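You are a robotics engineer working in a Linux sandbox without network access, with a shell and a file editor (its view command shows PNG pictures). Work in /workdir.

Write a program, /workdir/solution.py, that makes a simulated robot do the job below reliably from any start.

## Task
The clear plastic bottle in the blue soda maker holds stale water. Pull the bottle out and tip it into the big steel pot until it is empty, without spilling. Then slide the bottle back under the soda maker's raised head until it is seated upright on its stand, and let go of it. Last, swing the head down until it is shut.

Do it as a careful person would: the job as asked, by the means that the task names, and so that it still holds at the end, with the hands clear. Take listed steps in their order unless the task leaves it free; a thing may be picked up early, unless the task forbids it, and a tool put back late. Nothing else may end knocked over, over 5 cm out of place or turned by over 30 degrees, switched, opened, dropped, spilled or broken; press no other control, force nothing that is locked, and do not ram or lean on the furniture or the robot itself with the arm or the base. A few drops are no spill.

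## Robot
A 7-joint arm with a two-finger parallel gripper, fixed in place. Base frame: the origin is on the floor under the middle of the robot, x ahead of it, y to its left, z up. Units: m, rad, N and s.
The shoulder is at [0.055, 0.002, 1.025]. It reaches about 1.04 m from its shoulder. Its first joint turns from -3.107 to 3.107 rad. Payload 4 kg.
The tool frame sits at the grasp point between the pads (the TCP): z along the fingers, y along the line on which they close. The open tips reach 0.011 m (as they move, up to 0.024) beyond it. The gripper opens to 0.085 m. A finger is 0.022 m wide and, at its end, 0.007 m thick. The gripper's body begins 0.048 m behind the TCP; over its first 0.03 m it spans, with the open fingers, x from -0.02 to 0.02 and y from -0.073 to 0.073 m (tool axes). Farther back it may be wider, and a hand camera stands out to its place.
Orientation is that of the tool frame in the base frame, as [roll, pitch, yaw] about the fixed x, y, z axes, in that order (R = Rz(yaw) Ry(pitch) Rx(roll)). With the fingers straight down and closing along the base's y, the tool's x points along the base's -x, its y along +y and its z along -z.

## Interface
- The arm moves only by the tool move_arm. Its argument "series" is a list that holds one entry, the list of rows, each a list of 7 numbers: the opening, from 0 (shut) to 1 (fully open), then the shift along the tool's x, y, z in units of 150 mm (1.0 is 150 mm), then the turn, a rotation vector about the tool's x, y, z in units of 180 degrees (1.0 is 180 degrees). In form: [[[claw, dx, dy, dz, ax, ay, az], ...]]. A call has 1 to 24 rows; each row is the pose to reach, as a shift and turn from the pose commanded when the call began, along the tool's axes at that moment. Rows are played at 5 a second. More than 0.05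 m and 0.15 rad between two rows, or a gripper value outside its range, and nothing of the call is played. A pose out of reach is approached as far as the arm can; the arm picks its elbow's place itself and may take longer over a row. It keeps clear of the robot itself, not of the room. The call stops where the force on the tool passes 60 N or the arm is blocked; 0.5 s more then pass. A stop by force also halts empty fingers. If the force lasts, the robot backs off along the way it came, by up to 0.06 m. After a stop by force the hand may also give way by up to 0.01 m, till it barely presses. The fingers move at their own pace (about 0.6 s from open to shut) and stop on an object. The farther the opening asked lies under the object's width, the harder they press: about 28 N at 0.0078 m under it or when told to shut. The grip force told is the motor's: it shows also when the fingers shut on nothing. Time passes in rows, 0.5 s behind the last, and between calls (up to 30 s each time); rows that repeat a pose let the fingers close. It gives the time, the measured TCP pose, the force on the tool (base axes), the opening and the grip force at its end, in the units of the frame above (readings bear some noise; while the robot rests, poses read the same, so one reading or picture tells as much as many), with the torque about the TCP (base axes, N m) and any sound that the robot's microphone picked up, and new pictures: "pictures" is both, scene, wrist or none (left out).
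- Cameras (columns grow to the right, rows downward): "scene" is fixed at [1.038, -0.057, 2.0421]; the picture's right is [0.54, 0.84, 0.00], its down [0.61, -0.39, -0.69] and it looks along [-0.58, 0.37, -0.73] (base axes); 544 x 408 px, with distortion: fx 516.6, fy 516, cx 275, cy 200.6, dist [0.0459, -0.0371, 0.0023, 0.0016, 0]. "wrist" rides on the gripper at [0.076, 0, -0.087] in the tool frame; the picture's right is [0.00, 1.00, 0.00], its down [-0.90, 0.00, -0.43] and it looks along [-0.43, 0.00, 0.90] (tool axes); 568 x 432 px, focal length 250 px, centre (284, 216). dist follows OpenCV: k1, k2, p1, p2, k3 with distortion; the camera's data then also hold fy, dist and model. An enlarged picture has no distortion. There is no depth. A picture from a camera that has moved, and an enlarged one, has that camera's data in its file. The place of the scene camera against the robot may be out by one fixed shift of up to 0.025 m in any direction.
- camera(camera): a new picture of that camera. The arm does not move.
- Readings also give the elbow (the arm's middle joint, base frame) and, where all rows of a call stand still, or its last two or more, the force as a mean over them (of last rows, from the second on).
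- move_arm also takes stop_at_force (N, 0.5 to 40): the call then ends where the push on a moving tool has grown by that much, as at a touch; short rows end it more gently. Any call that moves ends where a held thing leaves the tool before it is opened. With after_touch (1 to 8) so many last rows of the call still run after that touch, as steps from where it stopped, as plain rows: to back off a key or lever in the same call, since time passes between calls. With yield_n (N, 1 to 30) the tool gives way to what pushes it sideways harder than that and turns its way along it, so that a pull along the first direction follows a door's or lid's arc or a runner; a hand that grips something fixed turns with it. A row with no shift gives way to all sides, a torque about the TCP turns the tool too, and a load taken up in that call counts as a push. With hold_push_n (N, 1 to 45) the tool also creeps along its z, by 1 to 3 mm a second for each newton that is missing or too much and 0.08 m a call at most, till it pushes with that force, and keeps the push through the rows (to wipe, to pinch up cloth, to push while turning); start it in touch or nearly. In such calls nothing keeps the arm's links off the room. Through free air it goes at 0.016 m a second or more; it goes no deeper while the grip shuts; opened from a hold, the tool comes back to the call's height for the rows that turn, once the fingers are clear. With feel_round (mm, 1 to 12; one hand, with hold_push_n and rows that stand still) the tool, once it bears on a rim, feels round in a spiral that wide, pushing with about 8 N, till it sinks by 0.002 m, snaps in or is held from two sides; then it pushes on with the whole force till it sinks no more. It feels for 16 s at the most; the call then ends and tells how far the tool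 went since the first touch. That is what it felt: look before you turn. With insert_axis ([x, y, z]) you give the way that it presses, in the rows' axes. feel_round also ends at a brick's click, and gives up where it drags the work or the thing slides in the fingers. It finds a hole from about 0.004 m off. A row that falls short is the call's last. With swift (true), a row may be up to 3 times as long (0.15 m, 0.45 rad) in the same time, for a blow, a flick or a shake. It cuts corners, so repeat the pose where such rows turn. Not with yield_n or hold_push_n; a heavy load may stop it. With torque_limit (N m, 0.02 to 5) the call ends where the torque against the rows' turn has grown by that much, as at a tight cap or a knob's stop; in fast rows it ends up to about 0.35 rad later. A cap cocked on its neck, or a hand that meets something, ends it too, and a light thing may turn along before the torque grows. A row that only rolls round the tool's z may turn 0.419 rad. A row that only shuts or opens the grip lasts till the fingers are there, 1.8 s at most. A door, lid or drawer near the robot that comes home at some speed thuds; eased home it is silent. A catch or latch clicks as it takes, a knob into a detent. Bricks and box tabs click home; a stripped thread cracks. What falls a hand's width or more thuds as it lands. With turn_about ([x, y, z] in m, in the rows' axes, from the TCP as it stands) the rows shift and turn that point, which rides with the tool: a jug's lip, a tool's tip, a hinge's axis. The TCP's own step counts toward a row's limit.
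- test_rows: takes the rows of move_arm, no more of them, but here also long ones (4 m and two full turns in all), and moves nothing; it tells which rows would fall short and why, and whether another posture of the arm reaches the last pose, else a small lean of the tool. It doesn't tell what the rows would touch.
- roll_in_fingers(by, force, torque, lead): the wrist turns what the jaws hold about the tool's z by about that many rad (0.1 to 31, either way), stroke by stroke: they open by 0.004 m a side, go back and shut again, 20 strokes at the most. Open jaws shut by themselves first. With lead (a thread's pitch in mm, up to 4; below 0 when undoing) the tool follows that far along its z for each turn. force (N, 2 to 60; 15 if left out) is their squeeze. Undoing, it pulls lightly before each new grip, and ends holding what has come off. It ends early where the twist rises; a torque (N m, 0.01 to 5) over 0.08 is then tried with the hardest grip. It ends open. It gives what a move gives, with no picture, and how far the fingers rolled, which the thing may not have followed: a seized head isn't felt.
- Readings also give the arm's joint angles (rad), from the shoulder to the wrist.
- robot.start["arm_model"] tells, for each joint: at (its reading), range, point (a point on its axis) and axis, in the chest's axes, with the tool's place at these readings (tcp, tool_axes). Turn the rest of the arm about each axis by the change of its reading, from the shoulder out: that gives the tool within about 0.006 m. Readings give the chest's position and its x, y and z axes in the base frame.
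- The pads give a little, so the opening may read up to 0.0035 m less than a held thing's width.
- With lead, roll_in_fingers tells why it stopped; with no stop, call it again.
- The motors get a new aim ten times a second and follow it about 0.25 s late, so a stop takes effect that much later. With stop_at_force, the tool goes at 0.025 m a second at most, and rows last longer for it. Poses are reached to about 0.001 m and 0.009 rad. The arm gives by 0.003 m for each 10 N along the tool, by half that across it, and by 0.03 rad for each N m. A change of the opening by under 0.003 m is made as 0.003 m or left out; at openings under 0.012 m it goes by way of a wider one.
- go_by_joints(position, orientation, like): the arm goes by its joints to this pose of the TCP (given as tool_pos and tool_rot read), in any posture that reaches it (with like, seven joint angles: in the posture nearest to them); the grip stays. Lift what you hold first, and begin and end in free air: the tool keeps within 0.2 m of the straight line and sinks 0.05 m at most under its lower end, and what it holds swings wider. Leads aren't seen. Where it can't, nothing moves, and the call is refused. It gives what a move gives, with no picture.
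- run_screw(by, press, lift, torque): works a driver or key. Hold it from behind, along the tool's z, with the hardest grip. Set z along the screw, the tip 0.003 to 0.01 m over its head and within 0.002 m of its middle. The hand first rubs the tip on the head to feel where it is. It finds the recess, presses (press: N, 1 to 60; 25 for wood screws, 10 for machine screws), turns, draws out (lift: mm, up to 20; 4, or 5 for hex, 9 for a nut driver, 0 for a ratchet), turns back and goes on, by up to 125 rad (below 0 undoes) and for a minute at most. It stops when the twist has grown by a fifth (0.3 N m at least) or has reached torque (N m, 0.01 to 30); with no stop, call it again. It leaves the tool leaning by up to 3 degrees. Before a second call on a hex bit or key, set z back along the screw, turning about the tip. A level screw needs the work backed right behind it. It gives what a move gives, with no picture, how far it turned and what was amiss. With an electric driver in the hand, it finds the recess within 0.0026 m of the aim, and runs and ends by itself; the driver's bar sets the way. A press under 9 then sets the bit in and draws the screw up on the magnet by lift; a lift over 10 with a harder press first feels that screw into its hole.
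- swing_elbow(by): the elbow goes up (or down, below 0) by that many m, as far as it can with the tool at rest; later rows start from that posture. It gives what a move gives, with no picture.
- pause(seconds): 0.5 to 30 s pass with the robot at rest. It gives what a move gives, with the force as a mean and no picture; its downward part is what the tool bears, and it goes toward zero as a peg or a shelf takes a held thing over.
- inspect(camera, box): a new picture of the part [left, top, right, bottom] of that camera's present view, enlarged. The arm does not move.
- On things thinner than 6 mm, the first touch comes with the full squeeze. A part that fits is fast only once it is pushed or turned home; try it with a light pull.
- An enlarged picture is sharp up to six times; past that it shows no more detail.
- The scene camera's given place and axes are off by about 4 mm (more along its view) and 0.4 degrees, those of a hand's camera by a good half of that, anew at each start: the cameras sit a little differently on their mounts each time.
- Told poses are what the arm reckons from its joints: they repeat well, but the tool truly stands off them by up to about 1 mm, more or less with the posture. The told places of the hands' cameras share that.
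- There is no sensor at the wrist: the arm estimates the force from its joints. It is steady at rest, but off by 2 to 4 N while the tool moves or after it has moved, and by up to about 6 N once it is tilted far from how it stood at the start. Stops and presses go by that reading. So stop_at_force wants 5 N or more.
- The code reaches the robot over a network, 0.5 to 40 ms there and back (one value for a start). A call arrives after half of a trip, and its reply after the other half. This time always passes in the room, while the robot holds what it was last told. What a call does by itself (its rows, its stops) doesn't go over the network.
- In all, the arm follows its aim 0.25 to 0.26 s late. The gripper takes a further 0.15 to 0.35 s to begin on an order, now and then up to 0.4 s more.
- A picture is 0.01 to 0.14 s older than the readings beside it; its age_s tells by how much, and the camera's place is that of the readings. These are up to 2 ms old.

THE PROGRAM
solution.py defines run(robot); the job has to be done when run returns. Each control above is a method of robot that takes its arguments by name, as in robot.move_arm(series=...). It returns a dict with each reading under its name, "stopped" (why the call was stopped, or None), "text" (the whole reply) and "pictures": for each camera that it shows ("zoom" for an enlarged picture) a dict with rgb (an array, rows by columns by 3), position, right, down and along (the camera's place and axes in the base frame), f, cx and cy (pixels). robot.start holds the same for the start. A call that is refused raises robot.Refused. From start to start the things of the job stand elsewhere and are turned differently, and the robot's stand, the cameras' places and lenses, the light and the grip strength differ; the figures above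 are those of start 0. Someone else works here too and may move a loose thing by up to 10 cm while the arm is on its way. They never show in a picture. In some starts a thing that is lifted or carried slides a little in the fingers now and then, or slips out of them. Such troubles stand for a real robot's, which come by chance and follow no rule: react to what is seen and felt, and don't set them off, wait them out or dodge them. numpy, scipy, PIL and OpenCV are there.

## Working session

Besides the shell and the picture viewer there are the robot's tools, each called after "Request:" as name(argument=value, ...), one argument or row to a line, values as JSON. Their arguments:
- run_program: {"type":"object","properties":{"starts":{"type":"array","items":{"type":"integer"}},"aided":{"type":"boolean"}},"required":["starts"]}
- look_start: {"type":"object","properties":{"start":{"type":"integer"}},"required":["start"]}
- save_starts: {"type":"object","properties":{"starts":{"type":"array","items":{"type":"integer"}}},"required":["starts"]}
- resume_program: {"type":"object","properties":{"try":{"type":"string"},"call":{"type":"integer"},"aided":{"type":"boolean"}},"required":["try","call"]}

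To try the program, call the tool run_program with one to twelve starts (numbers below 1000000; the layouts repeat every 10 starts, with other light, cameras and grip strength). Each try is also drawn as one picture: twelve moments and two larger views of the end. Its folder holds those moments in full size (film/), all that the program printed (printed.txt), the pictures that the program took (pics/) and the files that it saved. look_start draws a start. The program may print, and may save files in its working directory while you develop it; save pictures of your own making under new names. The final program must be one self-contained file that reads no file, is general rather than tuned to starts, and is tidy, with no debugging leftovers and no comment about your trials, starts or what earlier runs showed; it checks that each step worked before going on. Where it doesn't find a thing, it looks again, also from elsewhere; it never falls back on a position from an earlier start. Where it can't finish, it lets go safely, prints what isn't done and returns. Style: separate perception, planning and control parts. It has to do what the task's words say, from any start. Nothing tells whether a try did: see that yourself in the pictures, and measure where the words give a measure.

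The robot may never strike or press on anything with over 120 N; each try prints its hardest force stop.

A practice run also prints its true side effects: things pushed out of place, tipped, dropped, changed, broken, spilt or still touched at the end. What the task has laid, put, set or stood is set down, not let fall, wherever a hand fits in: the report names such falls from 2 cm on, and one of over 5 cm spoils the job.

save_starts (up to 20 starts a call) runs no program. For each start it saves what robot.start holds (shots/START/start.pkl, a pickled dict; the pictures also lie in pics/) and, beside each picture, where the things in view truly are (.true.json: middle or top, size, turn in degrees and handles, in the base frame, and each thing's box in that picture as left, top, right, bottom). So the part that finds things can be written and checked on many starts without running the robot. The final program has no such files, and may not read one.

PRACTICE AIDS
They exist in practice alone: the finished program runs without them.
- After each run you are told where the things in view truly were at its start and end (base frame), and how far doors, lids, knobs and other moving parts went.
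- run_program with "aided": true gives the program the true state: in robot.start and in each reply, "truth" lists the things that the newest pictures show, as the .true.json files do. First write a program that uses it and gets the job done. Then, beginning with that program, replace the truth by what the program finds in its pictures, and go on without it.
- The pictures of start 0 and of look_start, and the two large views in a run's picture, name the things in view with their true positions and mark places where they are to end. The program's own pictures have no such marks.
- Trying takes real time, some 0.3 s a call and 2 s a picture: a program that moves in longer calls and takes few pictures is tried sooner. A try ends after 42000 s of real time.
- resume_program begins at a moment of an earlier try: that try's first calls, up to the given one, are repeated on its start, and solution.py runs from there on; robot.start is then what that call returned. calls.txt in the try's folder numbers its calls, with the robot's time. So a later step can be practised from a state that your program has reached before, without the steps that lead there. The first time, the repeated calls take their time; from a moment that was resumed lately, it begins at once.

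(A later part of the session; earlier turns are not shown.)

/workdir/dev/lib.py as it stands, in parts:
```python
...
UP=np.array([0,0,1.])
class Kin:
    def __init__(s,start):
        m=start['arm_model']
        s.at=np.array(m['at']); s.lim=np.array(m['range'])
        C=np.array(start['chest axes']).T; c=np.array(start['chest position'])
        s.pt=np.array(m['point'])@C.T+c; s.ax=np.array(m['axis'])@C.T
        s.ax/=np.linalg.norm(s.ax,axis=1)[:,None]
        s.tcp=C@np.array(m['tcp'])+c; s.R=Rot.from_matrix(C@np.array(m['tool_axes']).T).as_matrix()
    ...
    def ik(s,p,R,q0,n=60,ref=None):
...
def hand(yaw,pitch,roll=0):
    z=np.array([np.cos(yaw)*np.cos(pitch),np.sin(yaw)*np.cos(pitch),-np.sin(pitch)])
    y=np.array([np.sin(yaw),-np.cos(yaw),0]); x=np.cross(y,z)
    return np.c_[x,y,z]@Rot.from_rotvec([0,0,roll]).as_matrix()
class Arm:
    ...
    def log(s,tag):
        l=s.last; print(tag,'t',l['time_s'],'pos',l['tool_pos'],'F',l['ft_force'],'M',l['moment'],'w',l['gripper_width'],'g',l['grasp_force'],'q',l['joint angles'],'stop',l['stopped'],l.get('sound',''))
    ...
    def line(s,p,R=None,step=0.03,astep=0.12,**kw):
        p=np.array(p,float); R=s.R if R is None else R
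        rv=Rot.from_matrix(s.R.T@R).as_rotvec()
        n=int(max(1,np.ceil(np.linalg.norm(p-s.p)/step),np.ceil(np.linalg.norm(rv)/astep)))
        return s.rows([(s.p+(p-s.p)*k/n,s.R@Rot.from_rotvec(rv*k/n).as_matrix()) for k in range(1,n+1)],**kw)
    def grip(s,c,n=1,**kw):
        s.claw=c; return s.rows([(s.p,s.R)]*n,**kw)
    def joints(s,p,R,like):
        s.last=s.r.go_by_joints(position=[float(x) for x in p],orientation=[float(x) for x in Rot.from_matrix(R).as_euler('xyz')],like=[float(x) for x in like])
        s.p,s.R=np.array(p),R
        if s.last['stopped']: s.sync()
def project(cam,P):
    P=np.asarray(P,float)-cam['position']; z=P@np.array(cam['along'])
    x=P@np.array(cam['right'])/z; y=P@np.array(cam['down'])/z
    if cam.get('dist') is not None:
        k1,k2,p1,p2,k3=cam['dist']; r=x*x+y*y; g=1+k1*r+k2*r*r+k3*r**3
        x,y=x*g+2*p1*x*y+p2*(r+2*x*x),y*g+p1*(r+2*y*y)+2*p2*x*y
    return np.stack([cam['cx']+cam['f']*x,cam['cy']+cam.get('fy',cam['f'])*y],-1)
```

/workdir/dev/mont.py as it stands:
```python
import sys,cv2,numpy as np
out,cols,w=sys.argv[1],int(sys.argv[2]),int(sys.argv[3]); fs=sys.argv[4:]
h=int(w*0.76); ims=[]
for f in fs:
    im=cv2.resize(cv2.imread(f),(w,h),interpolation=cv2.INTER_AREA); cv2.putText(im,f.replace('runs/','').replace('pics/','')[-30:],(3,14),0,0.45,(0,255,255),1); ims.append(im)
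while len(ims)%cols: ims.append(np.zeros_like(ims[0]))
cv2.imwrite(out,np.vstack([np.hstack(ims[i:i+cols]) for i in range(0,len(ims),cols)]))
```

View /workdir/dev/all.png

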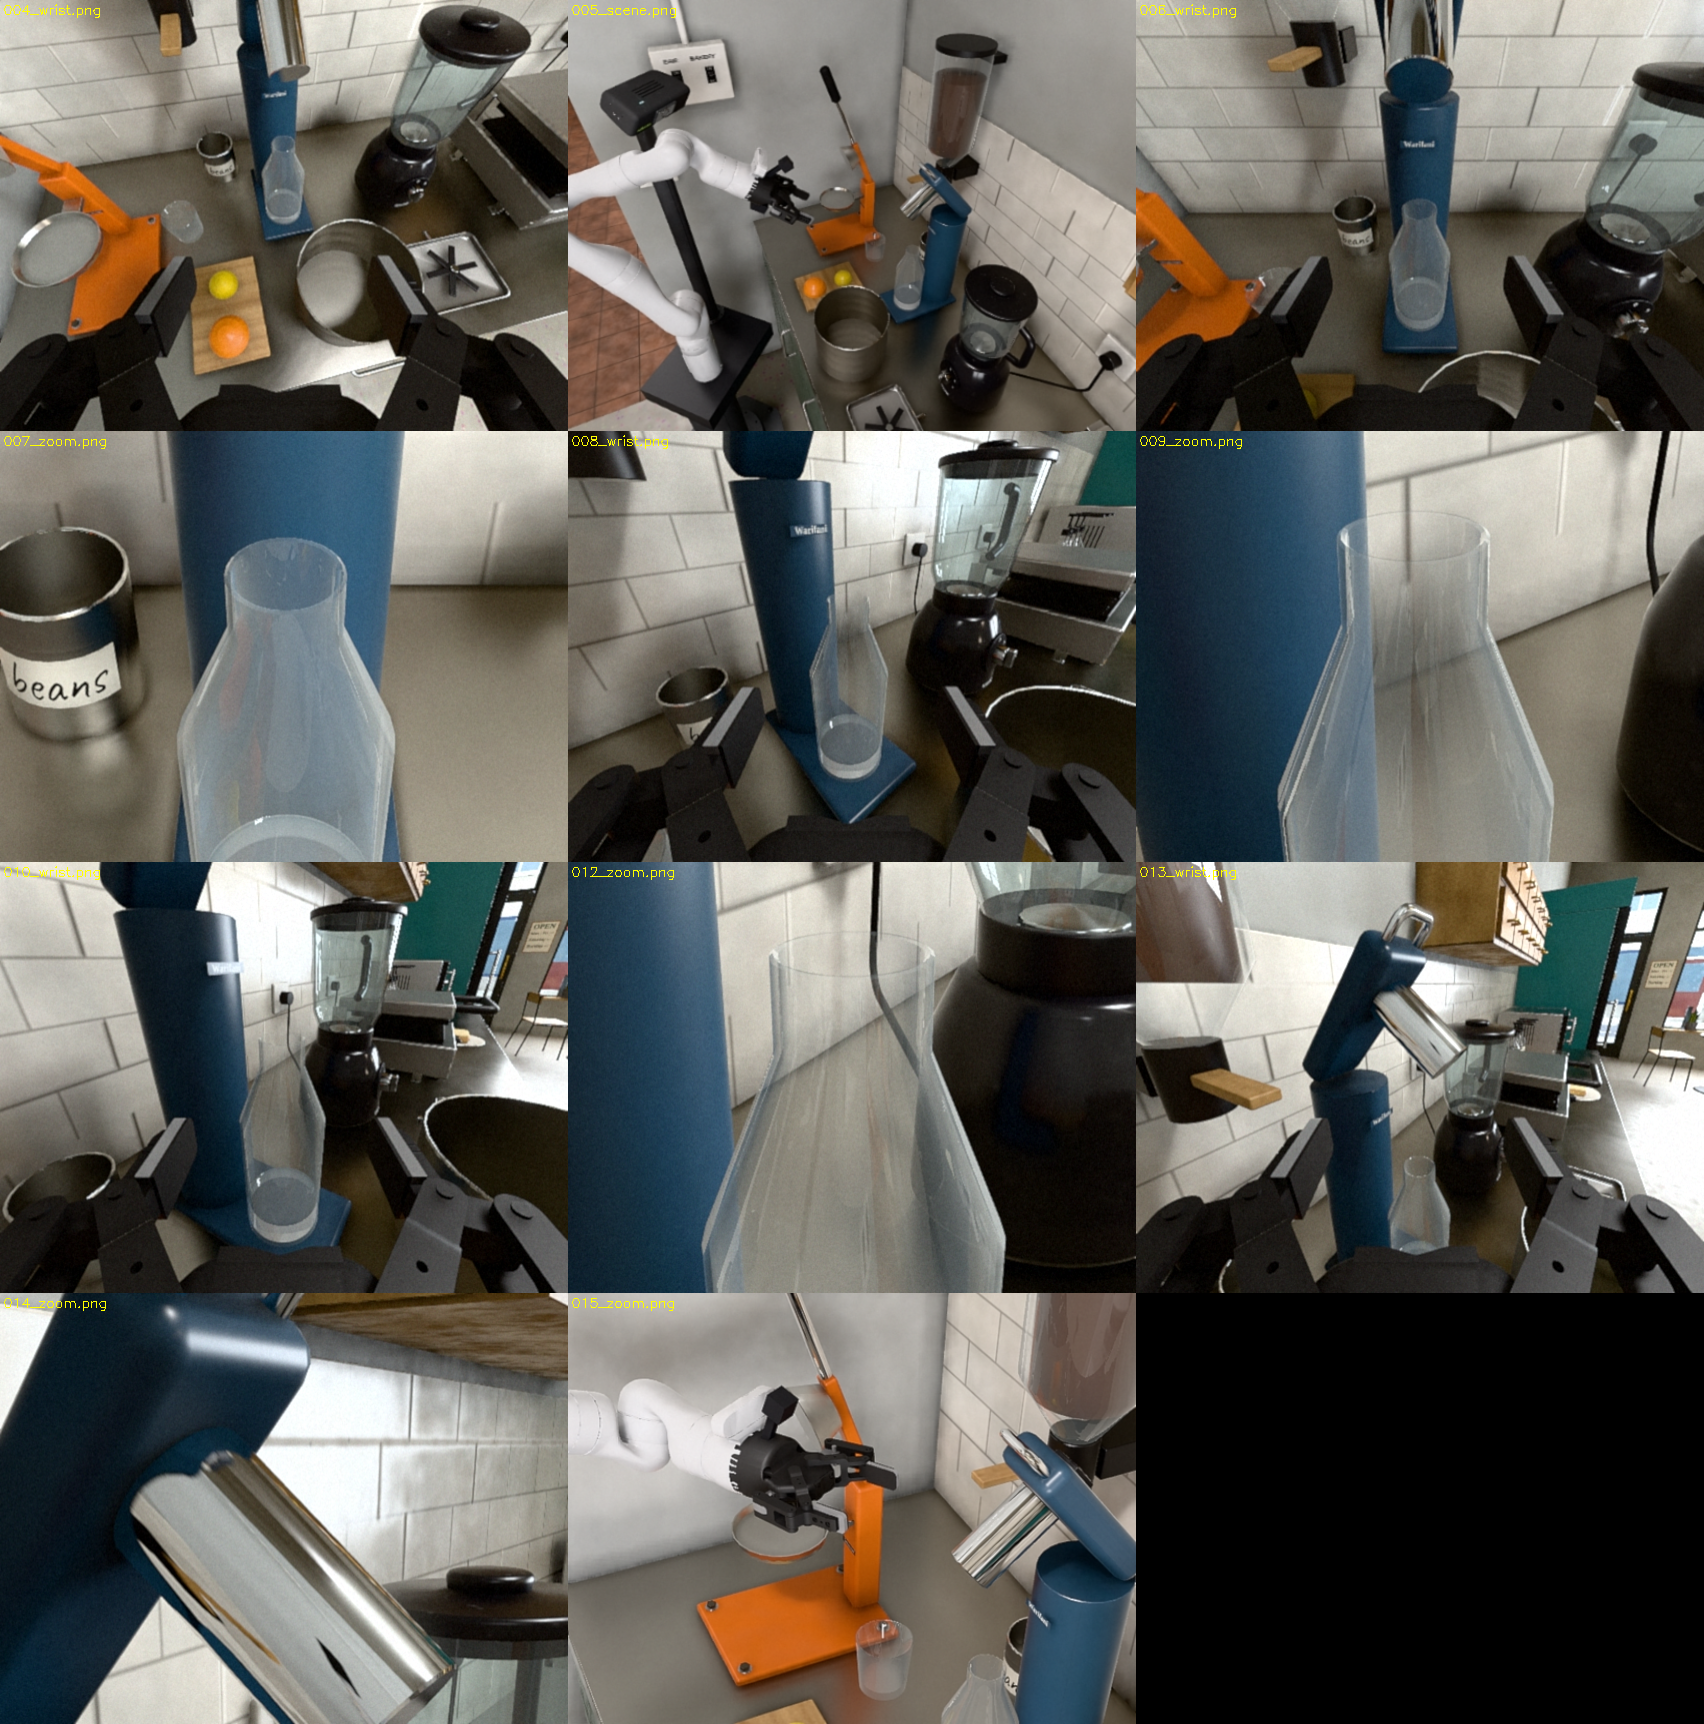

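```bash
cd /workdir; cat > dev/tools.py <<'EOF'
import sys; sys.path.insert(0,'/workdir/dev')
from lib import *
def loadcam(f):
    c=json.load(open(f.replace('.png','')+'.json'))
    for k in ['position','right','down','along']: c[k]=np.array(c[k])
    c['rgb']=cv2.imread(f.replace('.png','')+'.png')[:,:,::-1].copy()
    return c
def ray(c,px):
    d=c['along']+c['right']*(px[0]-c['cx'])/c['f']+c['down']*(px[1]-c['cy'])/c.get('fy',c['f']); return d/np.linalg.norm(d)
def tri(obs):
    A=np.zeros((3,3));b=np.zeros(3)
    for c,px in obs:
        d=ray(c,px); M=np.eye(3)-np.outer(d,d); A+=M; b+=M@c['position']
    return np.linalg.solve(A,b)
def onz(c,px,z):
    d=ray(c,px); return c['position']+d*(z-c['position'][2])/d[2]
def near_axis(c,px,xy):
    d=ray(c,px); t=((np.array(xy)-c['position'][:2])@d[:2])/(d[:2]@d[:2]); P=c['position']+t*d
    return np.linalg.norm(P[:2]-xy),P[2]
EOF
python3 -c "
import sys; sys.path.insert(0,'dev')
from tools import *
D='runs/002_start9/pics/'
o=np.array([0.603,0.344,0]); R=Rot.from_euler('z',45,degrees=True).as_matrix()
loc=lambda P:R.T@(P-o)
c=loadcam(D+'012_zoom')
for px in [(770,955),(935,957),(772,1048),(932,1050),(703,1245),(1004,1243)]:
    print(px,near_axis(c,(px[0]-568,px[1]-862),o[:2]))
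c=loadcam(D+'009_zoom')
for px in [(1338,537),(1490,537),(1340,622),(1487,622),(1279,790),(1553,785)]:
    print(px,near_axis(c,(px[0]-1136,px[1]-431),o[:2]))
c=loadcam(D+'006_wrist')
for px in [(1384,348),(1458,348)]: print(loc(onz(c,(px[0]-1136,px[1]),0.915)))
for px in [(1380,97),(1459,97)]: print(loc(onz(c,(px[0]-1136,px[1]),1.23)))
c=loadcam(D+'010_wrist')
for px in [(114,912),(234,912),(160,1190)]: print(near_axis(c,(px[0],px[1]-862),(o+R@[0.1,0,0])[:2]))
c=loadcam(D+'008_wrist')
for px in [(729,483),(831,483),(778,720)]: print(near_axis(c,(px[0]-568,px[1]-431),(o+R@[0.1,0,0])[:2]))
"
cat > dev/overlay.py <<'EOF'
from tools import *
def circle(c,r,a=np.array([1.,0,0]),b=np.array([0,1.,0])):
    t=np.linspace(0,2*np.pi,49)[:,None]; return np.array(c)+r*(np.cos(t)*a+np.sin(t)*b)
def box(lo,hi):
    L=[]
    for z in (lo[2],hi[2]): L.append(np.array([[lo[0],lo[1],z],[hi[0],lo[1],z],[hi[0],hi[1],z],[lo[0],hi[1],z],[lo[0],lo[1],z]]))
    for x in (lo[0],hi[0]):
        for y in (lo[1],hi[1]): L.append(np.array([[x,y,lo[2]],[x,y,hi[2]]]))
    return L
def model(ang=49.8):
    L=box([-0.07,-0.06,0.9],[0.155,0.06,0.915])+[circle([0.1,0,0.915],0.05),circle([0.1,0,1.23],0.05)]
    L+=[circle([0,0,z],r) for z,r in [(0.915,0.042),(1.054,0.042),(1.108,0.02),(1.135,0.02)]]
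    H=box([-0.175,-0.04,-0.015],[0.02,0.04,0.025])+[circle([-0.13,0,-0.015],0.024),circle([-0.13,0,-0.105],0.024)]
    H.append(np.array([[-0.175,-0.03,0.005],[-0.2076,-0.03,0.005],[-0.2076,0.03,0.005],[-0.175,0.03,0.005]]))
    Rh=Rot.from_euler('y',ang,degrees=True).as_matrix()
    return L+[h@Rh.T+[0.13,0,1.245] for h in H]
def draw(c,L,k=2):
    im=cv2.resize(c['rgb'][:,:,::-1],None,fx=k,fy=k,interpolation=cv2.INTER_CUBIC)
    for l in L:
        if ((l-c['position'])@c['along']).min()<0.02: continue
        cv2.polylines(im,[np.round((project(c,l)*k-0.5)*16).astype(np.int32)],False,(0,255,0),1,cv2.LINE_AA,4)
    return im
if __name__=='__main__':
    D='/workdir/runs/002_start9/pics/'
    o=np.array([0.603,0.344,0]); R=Rot.from_euler('z',45,degrees=True).as_matrix()
    L=[l@R.T+o for l in model()]
    a=draw(loadcam(D+'013_wrist'),L,3)[60:860,400:1100]
    b=draw(loadcam(D+'008_wrist'),L,2)[30:830,280:730]
    c=draw(loadcam(D+'006_wrist'),L,2)[0:800,420:720]
    cv2.imwrite('/workdir/dev/all.png',np.hstack([a,b,c]))
EOF
cd dev; python3 overlay.py
```

```text
(770, 955) (np.float64(0.020104415811156937), np.float64(1.1341044070395392))
(935, 957) (np.float64(0.019294704534291333), np.float64(1.133467575369253))
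(772, 1048) (np.float64(0.020649709262499105), np.float64(1.110279270401595))
(932, 1050) (np.float64(0.019405464788917148), np.float64(1.1095105778714398))
(703, 1245) (np.float64(0.04173222636315009), np.float64(1.055792983889097))
(1004, 1243) (np.float64(0.040874654591487015), np.float64(1.0558023413163908))
(1338, 537) (np.float64(0.021745597695064064), np.float64(1.1335075197969418))
(1490, 537) (np.float64(0.01741110819997106), np.float64(1.1331948308268325))
(1340, 622) (np.float64(0.02239849189687709), np.float64(1.1096379268142766))
(1487, 622) (np.float64(0.017479376906277724), np.float64(1.1091612182980066))
(1279, 790) (np.float64(0.042964001913477066), np.float64(1.05847342254451))
(1553, 785) (np.float64(0.03887261911470285), np.float64(1.0589556565238403))
[-0.0643  0.0537  0.915 ]
[-0.0643 -0.059   0.915 ]
[0.0941 0.0467 1.23  ]
[ 0.0944 -0.0474  1.23  ]
(np.float64(0.05079598427402646), np.float64(1.2280188864090344))
(np.float64(0.044316409843256646), np.float64(1.2326578906907282))
(np.float64(0.07440332341747281), np.float64(0.9445620832918186))
(np.float64(0.0517539803771878), np.float64(1.2255239583226556))
(np.float64(0.0450914432986368), np.float64(1.2267396807730975))
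(np.float64(0.05210419818292436), np.float64(0.9188269393362849))
```

View /workdir/dev/all.png

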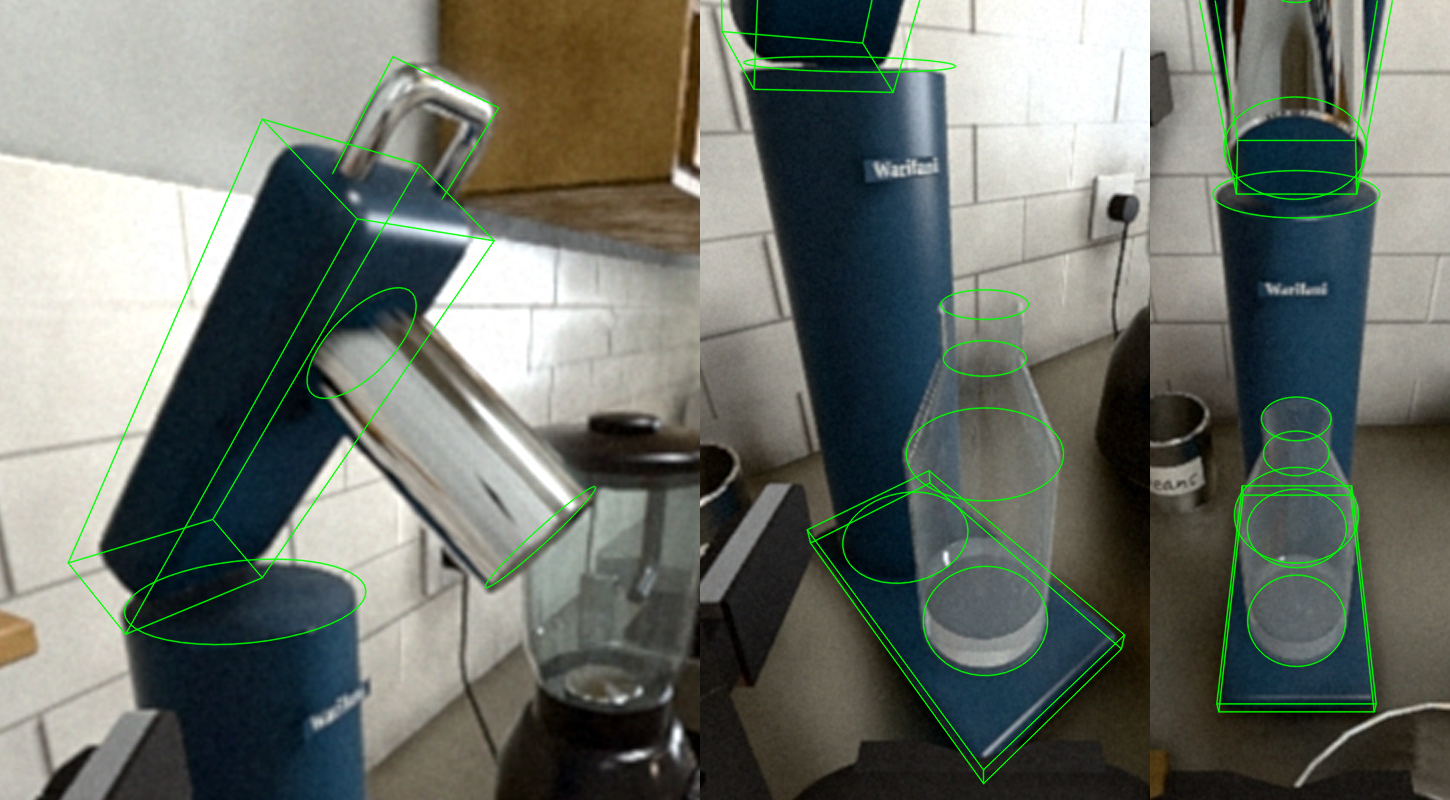

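```bash
cd /workdir/dev; cat > plan1.py <<'EOF'
from tools import *
def truth(s):
    T={}
    for c in ['scene','wrist']:
        for t in json.load(open(f'/workdir/shots/{s}/pics/000_{c}.true.json'))['things']: T[t['name']]=t
    b=np.array(T['soda bottle']['centre']); piv=np.array(T['soda maker head']['pivot'])
    return b*[1,1,0],np.arctan2(*(piv-b)[1::-1]),np.array(T['steel pot']['centre'])*[1,1,0]
S=np.array([0.06,0,1.025])
def aik(p,R,psi,flip):
    w=p-0.3095*R[:,2]-S; d=np.linalg.norm(w); a,b=0.4208,0.3144
    c=(d*d-a*a-b*b)/(2*a*b)
    if abs(c)>1: return None
    q4=np.arccos(c); n=w/d; e1=UP-n*n[2]; e1/=np.linalg.norm(e1); e2=np.cross(n,e1)
    al=np.arccos((a*a+d*d-b*b)/(2*a*d)); U=n*np.cos(al)+np.sin(al)*(e1*np.cos(psi)+e2*np.sin(psi))
    F=(w-a*U)/b; Y=np.cross(U,F); Y/=np.linalg.norm(Y)
    R4=np.c_[np.cross(Y,F),Y,F]
    e=Rot.from_matrix(R4.T@R@np.diag([-1,-1,1])).as_euler('ZYZ')
    q5,q6,q7=-e[0],e[1],-e[2]
    wrap=lambda x:(x+np.pi)%(2*np.pi)-np.pi
    if flip: q5,q6,q7=wrap(q5+np.pi),-q6,wrap(q7+np.pi)
    return np.array([np.arccos(U[2]),q4,q5,q6,q7])
if __name__=='__main__':
  np.set_printoptions(precision=2)
  for s in [0,2,7,8]:
    o,yaw,pot=truth(s); print('layout',s)
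    Rm=Rot.from_euler('z',yaw).as_matrix()
    for g in [-50,-35,-20,0,20]:
        print(' grasp',g,aik(o+UP*1.122,hand(yaw+np.radians(g),0),0,1),'out',aik(o+Rm@[-0.08,0.07,1.28],hand(yaw+np.radians(g),0),0,1))
    for g in [-70,-55,-40,-25,25,40,55,70]:
        print(' pour',g,aik(pot+UP*1.15,hand(yaw+np.radians(g),0),0,1),aik(pot+UP*1.12,hand(yaw+np.radians(g),0.4),0,1))
EOF
python3 plan1.py
```

```text
layout 0
 grasp -50 [ 0.76  1.54 -1.22 -1.2   0.78] out [ 0.44  1.55 -1.44 -1.27  1.14]
 grasp -35 [ 0.65  1.78 -0.84 -1.05  0.51] out [ 0.28  1.78 -1.21 -0.99  0.97]
 grasp -20 [ 0.59  1.91 -0.34 -0.96  0.2 ] out [ 0.17  1.93 -0.78 -0.69  0.65]
 grasp 0 [ 0.6   1.9   0.4  -0.96 -0.24] out [ 0.14  1.97  0.38 -0.57 -0.33]
 grasp 20 [ 0.69  1.68  1.03 -1.11 -0.63] out [ 0.26  1.82  1.15 -0.93 -0.92]
 pour -70 [ 0.38  2.19 -1.52 -1.54  0.57] [ 0.2   2.05 -1.81 -1.23  0.96]
 pour -55 [ 0.26  2.42 -1.23 -1.41  0.43] [ 0.04  2.24 -1.6  -0.96  0.97]
 pour -40 [ 0.15  2.61 -0.75 -1.28  0.26] [ 0.09  2.37 -1.24 -0.61  0.9 ]
 pour -25 [ 0.1   2.68  0.02 -1.21 -0.01] [ 0.16  2.42  0.04 -0.29 -0.03]
 pour 25 [ 0.43  2.1   1.6  -1.59 -0.61] [ 0.26  1.97  1.88 -1.31 -0.96]
 pour 40 [ 0.56  1.84  1.77 -1.75 -0.72] [ 0.41  1.74  2.02 -1.52 -0.96]
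 pour 55 [ 0.69  1.57  1.88 -1.93 -0.83] [ 0.55  1.49  2.13 -1.73 -0.96]
 pour 70 [ 0.82  1.28  1.94 -2.12 -0.93] [ 0.69  1.23  2.2  -1.95 -0.97]
layout 2
 grasp -50 [ 0.69  1.69 -1.59 -1.59  0.76] out [ 0.47  1.49 -1.67 -1.8   1.17]
 grasp -35 [ 0.56  1.97 -1.36 -1.43  0.59] out [ 0.3   1.75 -1.58 -1.58  1.09]
 grasp -20 [ 0.46  2.21 -1.02 -1.31  0.4 ] out [ 0.13  1.99 -1.43 -1.33  1.01]
 grasp 0 [ 0.38  2.41 -0.35 -1.23  0.12] out [ 0.09  2.21 -1.05 -0.89  0.83]
 grasp 20 [ 0.38  2.39  0.45 -1.24 -0.16] out [ 0.18  2.28  0.18 -0.54 -0.15]
 pour -70 [ 0.47  2.02 -2.19 -1.99  0.51] [ 0.27  1.95 -2.32 -1.8   0.69]
 pour -55 [ 0.37  2.22 -2.11 -1.88  0.47] [ 0.15  2.12 -2.23 -1.69  0.72]
 pour -40 [ 0.26  2.42 -2.03 -1.79  0.41] [ 0.    2.29 -2.14 -1.6   0.77]
 pour -25 [ 0.14  2.62 -1.95 -1.72  0.35] [ 0.19  2.44 -2.05 -1.52  0.85]
 pour 25 [ 0.05  2.84  1.93 -1.7  -0.33] [ 0.47  2.57  1.97 -1.45 -1.04]
 pour 40 [ 0.11  2.66  1.94 -1.71 -0.34] [ 0.22  2.46  2.04 -1.51 -0.86]
 pour 55 [ 0.24  2.46  2.02 -1.77 -0.4 ] [ 0.03  2.31  2.12 -1.58 -0.78]
 pour 70 [ 0.35  2.26  2.1  -1.86 -0.46] [ 0.12  2.15  2.21 -1.67 -0.73]
layout 7
 grasp -50 [ 0.61  1.87 -0.98 -1.17  0.54] out [ 0.21  1.88 -1.3  -1.14  0.99]
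 grasp -35 [ 0.53  2.04 -0.52 -1.07  0.27] out [ 0.07  2.05 -0.96 -0.82  0.77]
 grasp -20 [ 0.51  2.1   0.02 -1.03 -0.01] out [ 0.    2.12 -0.22 -0.57  0.19]
 grasp 0 [ 0.56  1.98  0.73 -1.1  -0.38] out [ 0.06  2.06  0.92 -0.79 -0.75]
 grasp 20 [ 0.69  1.69  1.25 -1.28 -0.71] out [ 0.25  1.83  1.36 -1.21 -1.02]
 pour -70 [ 0.35  2.25 -1.28 -1.4   0.52] [ 0.17  2.08 -1.65 -1.01  0.99]
 pour -55 [ 0.24  2.45 -0.87 -1.27  0.34] [ 0.04  2.24 -1.35 -0.7   0.93]
 pour -40 [ 0.18  2.56 -0.26 -1.18  0.1 ] [ 0.04  2.32 -0.59 -0.36  0.47]
 pour -25 [ 0.19  2.54  0.46 -1.2  -0.18] [ 0.03  2.31  0.92 -0.45 -0.71]
 pour 25 [ 0.56  1.83  1.66 -1.66 -0.74] [ 0.42  1.72  1.95 -1.42 -1.02]
 pour 40 [ 0.7   1.55  1.79 -1.84 -0.86] [ 0.57  1.46  2.06 -1.65 -1.03]
 pour 55 [ 0.85  1.24  1.86 -2.04 -0.99] [ 0.72  1.17  2.14 -1.88 -1.05]
 pour 70 [ 1.01  0.88  1.85 -2.26 -1.15] [ 0.89  0.83  2.17 -2.13 -1.09]
layout 8
 grasp -50 [ 0.93  1.15 -1.72 -1.83  1.04] out [ 0.87  0.75 -1.6  -2.03  1.52]
 grasp -35 [ 0.77  1.5  -1.61 -1.62  0.86] out [ 0.66  1.17 -1.63 -1.81  1.31]
 grasp -20 [ 0.64  1.81 -1.41 -1.44  0.69] out [ 0.47  1.49 -1.57 -1.58  1.18]
 grasp 0 [ 0.49  2.13 -0.96 -1.26  0.42] out [ 0.24  1.84 -1.37 -1.23  1.03]
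 grasp 20 [ 0.42  2.31 -0.29 -1.17  0.12] out [ 0.05  2.07 -0.95 -0.82  0.76]
 pour -70 [ 0.8   1.33 -2.15 -2.29  0.79] [ 0.66  1.29 -2.37 -2.1   0.78]
 pour -55 [ 0.7   1.56 -2.09 -2.12  0.74] [ 0.55  1.5  -2.29 -1.93  0.81]
 pour -40 [ 0.58  1.79 -2.01 -1.96  0.68] [ 0.42  1.72 -2.2  -1.76  0.83]
 pour -25 [ 0.47  2.03 -1.9  -1.81  0.61] [ 0.28  1.93 -2.09 -1.59  0.85]
 pour 25 [ 0.02  2.77 -1.07 -1.4   0.3 ] [ 0.29  2.5  -1.52 -0.79  1.06]
 pour 40 [ 0.09  2.87 -0.03 -1.21  0.01] [ 0.41  2.55 -0.13 -0.18  0.12]
 pour 55 [ 0.02  2.78  1.04 -1.39 -0.3 ] [ 0.3   2.51  1.5  -0.77 -1.06]
 pour 70 [ 0.17  2.58  1.46 -1.52 -0.39] [ 0.11  2.38  1.74 -1.14 -0.96]
```

```bash
cd /workdir; cat > dev/e2.py <<'EOF'
def scene_zoom(robot,P,half=70):
    cam=robot.start['pictures']['scene']; c=project(cam,P)
    x0=int(np.clip(c[0]-half,0,543-2*half)); y0=int(np.clip(c[1]-half*.75,0,407-1.5*half))
    r=robot.inspect(camera='scene',box=[x0,y0,x0+2*half,y0+int(1.5*half)])
    for t in r.get('truth',[]):
        if t['name'] in('soda bottle','steel pot'): print('   ',{k:v for k,v in t.items() if k not in('box','size')})
        if t['name']=='soda maker head': print('    head',t['now'])
def run(robot):
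    st=robot.start
    T={t['name']:t for t in st['truth']}
    b=np.array(T['soda bottle']['centre']); piv=np.array(T['soda maker head']['pivot']); pot=np.array(T['steel pot']['centre'])*[1,1,0]
    yaw=np.arctan2(*(piv-b)[1::-1]); u=np.array([np.cos(yaw),np.sin(yaw),0]); v=np.cross(UP,u); o=np.array([b[0],b[1],0])
    K=Kin(st); A=Arm(robot)
    A.line(A.p*[0,1,0]+[0.37,0,1.25])
    az=np.arctan2(b[1],b[0]-0.055)
    p=np.array([0.055+0.36*np.cos(az),0.36*np.sin(az),1.33]); R=hand(az,np.radians(45))
    ref=np.array([az,-0.3,0,2.0,0,0.3,0])
    q,e=K.ik(p,R,ref,ref=ref)
    A.joints(p,R,q); A.log('survey'); robot.camera(camera='wrist')
    G=hand(yaw+np.radians(-35),0); neck=o+UP*1.1225
    A.line(neck-G[:,2]*0.12+UP*0.1,hand(yaw+np.radians(-35),0.5),pictures='wrist'); A.log('mid')
    A.line(neck-G[:,2]*0.08,G,pictures='wrist'); A.log('pre')
    A.line(neck,G,step=0.015,pictures='wrist'); A.log('at')
    A.grip(0,2,pictures='wrist'); A.log('grip'); scene_zoom(robot,neck)
    A.line(neck+UP*0.015,step=0.005); A.log('lift'); A.last=robot.pause(seconds=0.5); A.log('pause'); print(A.last['text'])
    out=neck-u*0.06+v*0.08
    A.line(out+UP*0.02,step=0.015,pictures='wrist'); A.log('out'); scene_zoom(robot,A.p)
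    A.line(out+UP*0.17,step=0.02,pictures='wrist'); A.log('high')
    py=yaw+np.radians(-65)
    A.line(pot+UP*1.2925,hand(py,0),step=0.02,astep=0.06,pictures='wrist'); A.log('over'); scene_zoom(robot,A.p)
    for roll,z in [(30,1.28),(60,1.21),(75,1.17),(85,1.16),(95,1.16),(105,1.16),(120,1.16),(140,1.165)]:
        A.line(pot+UP*z,hand(py,0,-np.radians(roll)),astep=0.05,pictures='wrist'); A.log('roll %d'%roll); scene_zoom(robot,A.p-UP*0.05)
    A.last=robot.pause(seconds=3); A.log('drain'); robot.camera(camera='wrist'); scene_zoom(robot,A.p-UP*0.05)
    for roll,z in [(90,1.16),(60,1.21),(30,1.28),(0,1.2925)]:
        A.line(pot+UP*z,hand(py,0,-np.radians(roll)),astep=0.1)
    A.log('upright')
    A.line(out+UP*0.17,G,step=0.02,astep=0.06); A.line(out+UP*0.02,step=0.02); A.line(neck+UP*0.015,step=0.015,pictures='wrist'); A.log('above'); scene_zoom(robot,neck)
    A.line(neck-UP*0.01,step=0.002,stop_at_force=6); A.log('down'); print(A.last['text'])
    A.grip(1,2); A.line(A.p-G[:,2]*0.1,step=0.02,pictures='wrist'); A.log('back'); scene_zoom(robot,neck)
EOF
cat dev/lib.py dev/e2.py > solution.py
```

```text
(no output)
```

Request:
run_program(
  starts=[9],
  aided=true,
)

```text
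start 9: the program ran to its end; ended at 66 s after 46 calls; force stops 0; side effects: none; picture: runs/003_start9/film.png
truly, at the start (base frame, m): soda bottle middle [0.603, 0.344, 1.025], turned 45.0 degrees; steel pot middle [0.499, 0.135, 0.975], turned 11.0 degrees; soda maker head middle [0.647, 0.388, 1.313], turned to 49.8 degrees (shut 0.0, open 50.0); jug rinser star middle [0.665, -0.042, 0.923], slid to -0.0 (shut 0.0, open 0.007); orange half middle [0.311, 0.283, 0.926]; citrus board middle [0.346, 0.318, 0.906], turned -45.0 degrees; lemon half middle [0.382, 0.354, 0.923]; blender speed dial middle [0.762, 0.097, 0.985], turned to 0.0 degrees (shut 0.0, open 120.0)
truly, at the end (base frame, m): soda bottle middle [0.603, 0.344, 1.025], turned 46.0 degrees; steel pot middle [0.499, 0.135, 0.975], turned 11.0 degrees; soda maker stand top [0.603, 0.344, 0.915], turned 45.0 degrees; soda maker head middle [0.647, 0.388, 1.313], turned to 49.8 degrees (shut 0.0, open 50.0); soda maker middle [0.633, 0.374, 1.065], turned -45.0 degrees; bean dispenser lever middle [0.577, 0.506, 1.271], turned to -0.0 degrees (shut 0.0, open 40.0); lemon half middle [0.382, 0.354, 0.923]; citrus board middle [0.346, 0.318, 0.906], turned -45.0 degrees; water glass middle [0.441, 0.507, 0.94], turned 45.0 degrees; soda maker gas button middle [0.651, 0.392, 1.362], slid to -0.0 (shut 0.0, open 0.003); orange half middle [0.311, 0.283, 0.926]; bean cup middle [0.629, 0.559, 0.95], turned -45.0 degrees; citrus press lever middle [0.31, 0.593, 1.287], turned to 70.0 degrees (shut 0.0, open 70.0); blender jug middle [0.845, 0.145, 1.153], turned -45.0 degrees; blender speed dial middle [0.762, 0.097, 0.985], turned to 0.0 degrees (shut 0.0, open 120.0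); blender lid middle [0.827, 0.163, 1.262], turned -45.0 degrees
truly, parts that move: soda maker head turns from 0 (shut) to 50 (open) degrees: 49.8 at the start, 49.8 to 49.8 on the way, 49.8 at the end; jug rinser star slides from 0 (shut) to 7 (open) mm: -0 at the start, -0 to -0 on the way, -0 at the end; blender speed dial turns from 0 (shut) to 120 (open) degrees: 0 at the start, 0 to 0 on the way, 0 at the end; soda maker gas button slides from 0 (shut) to 3 (open) mm: -0 at the start, -0 to -0 on the way, -0 at the end; bean dispenser lever turns from 0 (shut) to 40 (open) degrees: -0 at the start, -0 to -0 on the way, -0 at the end; citrus press lever turns from 0 (shut) to 70 (open) degrees: 70 at the start, 70 to 70 on the way, 70 at the end; blender drive turns from 0 (shut) to 180 (open) degrees: -0 at the start, -0 to -0 on the way, -0 at the end
None 
    {'name': 'soda bottle', 'centre': [0.477, 0.078, 1.238], 'yaw': -48.0, 'tilt': 140, 'foot_top_z': [1.116, 1.36]}
    {'name': 'steel pot', 'centre': [0.499, 0.135, 0.975], 'yaw': 11.0, 'tilt': 0, 'foot_top_z': [0.9, 1.05]}
    head 49.8
drain t 46.0 pos [0.4988, 0.1353, 1.1651] F [-0.4, -2.1, -1.1] M [0.26, 0.12, 0.32] w 0.0376 g 21.8 q [0.539, 0.337, -0.59, 2.285, 1.773, 1.662, -0.105] stop None 
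    {'name': 'soda bottle', 'centre': [0.476, 0.078, 1.238], 'yaw': -48.0, 'tilt': 140, 'foot_top_z': [1.117, 1.36]}
    {'name': 'steel pot', 'centre': [0.499, 0.135, 0.975], 'yaw': 11.0, 'tilt': 0, 'foot_top_z': [0.9, 1.05]}
    head 49.8
upright t 53.7 pos [0.4984, 0.1352, 1.293] F [-0.1, -0.2, 0.5] M [0.21, 0.38, 0.13] w 0.0376 g 21.8 q [0.393, 0.042, -0.641, 2.044, 1.686, 1.415, -2.084] stop None 
above t 60.9 pos [0.6028, 0.344, 1.137] F [0.7, 0.3, 0.7] M [0.09, 0.26, 0.0] w 0.0376 g 21.6 q [0.428, 0.583, -0.635, 2.033, 2.37, 1.354, -2.477] stop None 
    {'name': 'soda bottle', 'centre': [0.6, 0.344, 1.034], 'yaw': 46.0, 'tilt': 1, 'foot_top_z': [0.923, 1.145]}
    {'name': 'steel pot', 'centre': [0.499, 0.135, 0.975], 'yaw': 11.0, 'tilt': 0, 'foot_top_z': [0.9, 1.05]}
    head 49.8
down t 63.0 pos [0.6034, 0.3435, 1.1291] F [1.3, 0.5, 2.7] M [-0.06, 0.37, 0.1] w 0.0376 g 22.4 q [0.429, 0.602, -0.632, 2.042, 2.382, 1.374, -2.492] stop stopped in row 8: the force on the tool changed by as much as was asked; the commanded pose now lies on the row's line, as far along as the tool got 
time_s: 63.0
tool_pos: [0.6034, 0.3435, 1.1291]
tool_rot: [-3.016, -1.571, 0.051]
ft_force: [1.3, 0.5, 2.7]
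moment: [-0.06, 0.37, 0.1]
gripper_width: 0.0376
grasp_force: 22.4
joint angles: [0.429, 0.602, -0.632, 2.042, 2.382, 1.374, -2.492]
elbow: [0.277, 0.0919, 1.3739]
joints allow a turn about the tool's z of: [1.745, -6.283]
chest position: [-0.0, -0.0001, 1.0247]
chest axes: [[1.0, 0.0, 0.0], [0.0, 1.0, 0.0], [0.0, 0.0, 1.0]]
stopped in row 8: the force on the tool changed by as much as was asked; the commanded pose now lies on the row's line, as far along as the tool got
back t 66.2 pos [0.5043, 0.3271, 1.1296] F [1.4, 1.5, 0.6] M [0.06, 0.2, -0.12] w 0.0851 g 0.1 q [0.559, 0.517, -0.714, 2.253, 2.196, 1.574, -2.566] stop None 
    {'name': 'soda bottle', 'centre': [0.603, 0.344, 1.025], 'yaw': 46.0, 'tilt': 0, 'foot_top_z': [0.915, 1.135]}
    {'name': 'steel pot', 'centre': [0.499, 0.135, 0.975], 'yaw': 11.0, 'tilt': 0, 'foot_top_z': [0.9, 1.05]}
    head 49.8
```

```bash
cd /workdir/runs/003_start9; grep -v -e "steel pot" -e " head" printed.txt | cut -c1-200 | head -48; ls pics/*.png | tr '\n' ' '; python3 /workdir/dev/mont.py /workdir/dev/all.png 6 320 $(ls pics/*.png | grep -v 000_)
```

```text
survey t 9.9 pos [0.3597, 0.1912, 1.3304] F [0.4, 0.1, -0.1] M [0.09, 0.0, -0.09] w 0.0851 g 0.0 q [0.531, -0.365, -0.016, 1.508, -0.017, 1.21, 0.009] stop None 
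mid t 12.4 pos [0.4848, 0.3234, 1.2226] F [0.2, -0.2, 1.0] M [0.25, 0.15, 0.11] w 0.0851 g 0.1 q [0.166, 0.086, -0.944, 1.756, 1.187, 0.916, -1.489] stop None 
pre t 14.3 pos [0.5233, 0.3307, 1.1228] F [0.9, 1.5, 0.3] M [0.09, -0.03, -0.22] w 0.0851 g 0.0 q [0.536, 0.552, -0.686, 2.227, 2.255, 1.557, -2.571] stop None 
at t 16.0 pos [0.6033, 0.344, 1.1229] F [-0.6, 0.4, 1.4] M [0.06, 0.02, -0.09] w 0.0851 g 0.2 q [0.435, 0.62, -0.627, 2.049, 2.396, 1.396, -2.505] stop None 
grip t 18.0 pos [0.6035, 0.3439, 1.1224] F [0.1, 0.5, 1.2] M [0.02, 0.05, -0.09] w 0.0376 g 22.1 q [0.435, 0.621, -0.627, 2.049, 2.396, 1.396, -2.505] stop None 
    {'name': 'soda bottle', 'centre': [0.603, 0.344, 1.025], 'yaw': 45.0, 'tilt': 0, 'foot_top_z': [0.915, 1.135]}
lift t 19.1 pos [0.6029, 0.3436, 1.1377] F [0.6, 0.9, -1.9] M [0.22, 0.23, -0.16] w 0.0376 g 22.5 q [0.424, 0.585, -0.639, 2.035, 2.374, 1.36, -2.477] stop None 
pause t 20.1 pos [0.603, 0.3437, 1.1369] F [0.8, 0.7, -2.3] M [0.24, 0.17, -0.13] w 0.0376 g 21.9 q [0.424, 0.586, -0.639, 2.037, 2.374, 1.36, -2.477] stop None 
time_s: 20.1
tool_pos: [0.603, 0.3437, 1.1369]
tool_rot: [-1.351, -1.571, -1.613]
ft_force: [0.8, 0.7, -2.3]
mean force: [0.8, 0.74, -2.06]
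moment: [0.24, 0.17, -0.13]
gripper_width: 0.0376
grasp_force: 21.9
joint angles: [0.424, 0.586, -0.639, 2.037, 2.374, 1.36, -2.477]
elbow: [0.272, 0.089, 1.378]
chest position: [0.0001, -0.0001, 1.0247]
chest axes: [[1.0, 0.0, -0.0001], [0.0, 1.0, 0.0], [0.0001, 0.0, 1.0]]
out t 22.0 pos [0.5038, 0.3584, 1.1424] F [2.2, -0.3, -0.6] M [0.14, 0.22, 0.13] w 0.0376 g 21.5 q [0.607, 0.531, -0.719, 2.155, 2.161, 1.562, -2.485] stop None 
    {'name': 'soda bottle', 'centre': [0.504, 0.359, 1.045], 'yaw': 45.0, 'tilt': 0, 'foot_top_z': [0.935, 1.155]}
high t 24.2 pos [0.5041, 0.3578, 1.293] F [0.1, -0.3, -1.8] M [0.03, 0.29, 0.06] w 0.0376 g 22.0 q [0.471, 0.209, -0.787, 1.906, 1.941, 1.197, -2.087] stop None 
over t 27.1 pos [0.4988, 0.1342, 1.2928] F [-1.0, -0.6, 0.2] M [0.37, 0.41, 0.0] w 0.0376 g 21.5 q [0.367, 0.044, -0.665, 2.046, 1.689, 1.417, -2.082] stop None 
    {'name': 'soda bottle', 'centre': [0.499, 0.135, 1.195], 'yaw': 15.0, 'tilt': 0, 'foot_top_z': [1.085, 1.306]}
roll 30 t 29.8 pos [0.4991, 0.1351, 1.2796] F [1.3, -2.5, -0.5] M [0.34, 0.25, 0.4] w 0.0376 g 21.4 q [0.382, 0.066, -0.663, 2.072, 1.7, 1.44, -1.611] stop None 
    {'name': 'soda bottle', 'centre': [0.483, 0.09, 1.195], 'yaw': 11.0, 'tilt': 30, 'foot_top_z': [1.071, 1.32]}
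roll 60 t 32.7 pos [0.4992, 0.1348, 1.2104] F [0.3, -2.0, -1.0] M [0.63, 0.21, 0.19] w 0.0376 g 21.7 q [0.449, 0.216, -0.656, 2.211, 1.756, 1.574, -1.328] stop None 
    {'name': 'soda bottle', 'centre': [0.471, 0.056, 1.161], 'yaw': 0.0, 'tilt': 60, 'foot_top_z': [1.056, 1.267]}
roll 75 t 34.6 pos [0.499, 0.1351, 1.1696] F [1.0, 0.6, 0.5] M [0.66, 0.48, 0.04] w 0.0376 g 21.0 q [0.501, 0.33, -0.632, 2.276, 1.775, 1.663, -1.213] stop None 
    {'name': 'soda bottle', 'centre': [0.467, 0.047, 1.144], 'yaw': -10.0, 'tilt': 75, 'foot_top_z': [1.06, 1.229]}
roll 85 t 36.0 pos [0.4993, 0.1351, 1.1596] F [1.3, 0.5, 0.9] M [0.63, 0.5, -0.14] w 0.0376 g 21.7 q [0.518, 0.356, -0.618, 2.288, 1.777, 1.677, -1.077] stop None 
    {'name': 'soda bottle', 'centre': [0.467, 0.044, 1.151], 'yaw': -16.0, 'tilt': 85, 'foot_top_z': [1.083, 1.219]}
roll 95 t 37.3 pos [0.4994, 0.1356, 1.1602] F [0.7, 1.0, -0.4] M [0.55, 0.35, -0.17] w 0.0376 g 21.7 q [0.508, 0.361, -0.635, 2.286, 1.777, 1.689, -0.901] stop None 
    {'name': 'soda bottle', 'centre': [0.466, 0.045, 1.168], 'yaw': -23.0, 'tilt': 95, 'foot_top_z': [1.101, 1.236]}
roll 105 t 38.6 pos [0.499, 0.1353, 1.1603] F [1.4, -0.9, -0.7] M [0.39, 0.18, -0.01] w 0.0376 g 21.9 q [0.515, 0.356, -0.625, 2.286, 1.773, 1.681, -0.723] stop None 
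    {'name': 'soda bottle', 'centre': [0.467, 0.047, 1.185], 'yaw': -30.0, 'tilt': 105, 'foot_top_z': [1.1, 1.27]}
roll 120 t 40.4 pos [0.4992, 0.1353, 1.16] F [0.3, -0.5, -0.1] M [0.31, 0.09, 0.05] w 0.0376 g 21.4 q [0.525, 0.354, -0.609, 2.286, 1.773, 1.676, -0.466] stop None 
    {'name': 'soda bottle', 'centre': [0.471, 0.056, 1.208], 'yaw': -39.0, 'tilt': 120, 'foot_top_z': [1.103, 1.314]}
roll 140 t 42.4 pos [0.4989, 0.1353, 1.1652] F [-0.4, -1.7, -1.2] M [0.18, 0.08, 0.23] w 0.0376 g 21.7 q [0.538, 0.335, -0.592, 2.283, 1.773, 1.658, -0.103] stop None 
    {'name': 'soda bottle', 'centre': [0.477, 0.078, 1.238], 'yaw': -48.0, 'tilt': 140, 'foot_top_z': [1.116, 1.36]}
drain t 46.0 pos [0.4988, 0.1353, 1.1651] F [-0.4, -2.1, -1.1] M [0.26, 0.12, 0.32] w 0.0376 g 21.8 q [0.539, 0.337, -0.59, 2.285, 1.773, 1.662, -0.105] stop None 
    {'name': 'soda bottle', 'centre': [0.476, 0.078, 1.238], 'yaw': -48.0, 'tilt': 140, 'foot_top_z': [1.117, 1.36]}
upright t 53.7 pos [0.4984, 0.1352, 1.293] F [-0.1, -0.2, 0.5] M [0.21, 0.38, 0.13] w 0.0376 g 21.8 q [0.393, 0.042, -0.641, 2.044, 1.686, 1.415, -2.084] stop None 
above t 60.9 pos [0.6028, 0.344, 1.137] F [0.7, 0.3, 0.7] M [0.09, 0.26, 0.0] w 0.0376 g 21.6 q [0.428, 0.583, -0.635, 2.033, 2.37, 1.354, -2.477] stop None 
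    {'name': 'soda bottle', 'centre': [0.6, 0.344, 1.034], 'yaw': 46.0, 'tilt': 1, 'foot_top_z': [0.923, 1.145]}
down t 63.0 pos [0.6034, 0.3435, 1.1291] F [1.3, 0.5, 2.7] M [-0.06, 0.37, 0.1] w 0.0376 g 22.4 q [0.429, 0.602, -0.632, 2.042, 2.382, 1.374, -2.492] stop stopped in row 8: the force on the tool chang
time_s: 63.0
pics/000_scene.png pics/000_wrist.png pics/004_wrist.png pics/005_wrist.png pics/006_wrist.png pics/007_wrist.png pics/009_wrist.png pics/010_zoom.png pics/013_wrist.png pics/015_zoom.png pics/016_wrist.png pics/017_wrist.png pics/019_zoom.png pics/020_wrist.png pics/021_zoom.png pics/022_wrist.png pics/024_zoom.png pics/025_wrist.png pics/026_zoom.png pics/027_wrist.png pics/028_zoom.png pics/029_wrist.png pics/030_zoom.png pics/031_wrist.png pics/033_zoom.png pics/034_wrist.png pics/035_zoom.png pics/036_wrist.png pics/037_zoom.png pics/040_wrist.png pics/041_zoom.png pics/050_wrist.png pics/051_zoom.png pics/055_wrist.png pics/056_zoom.png 
```

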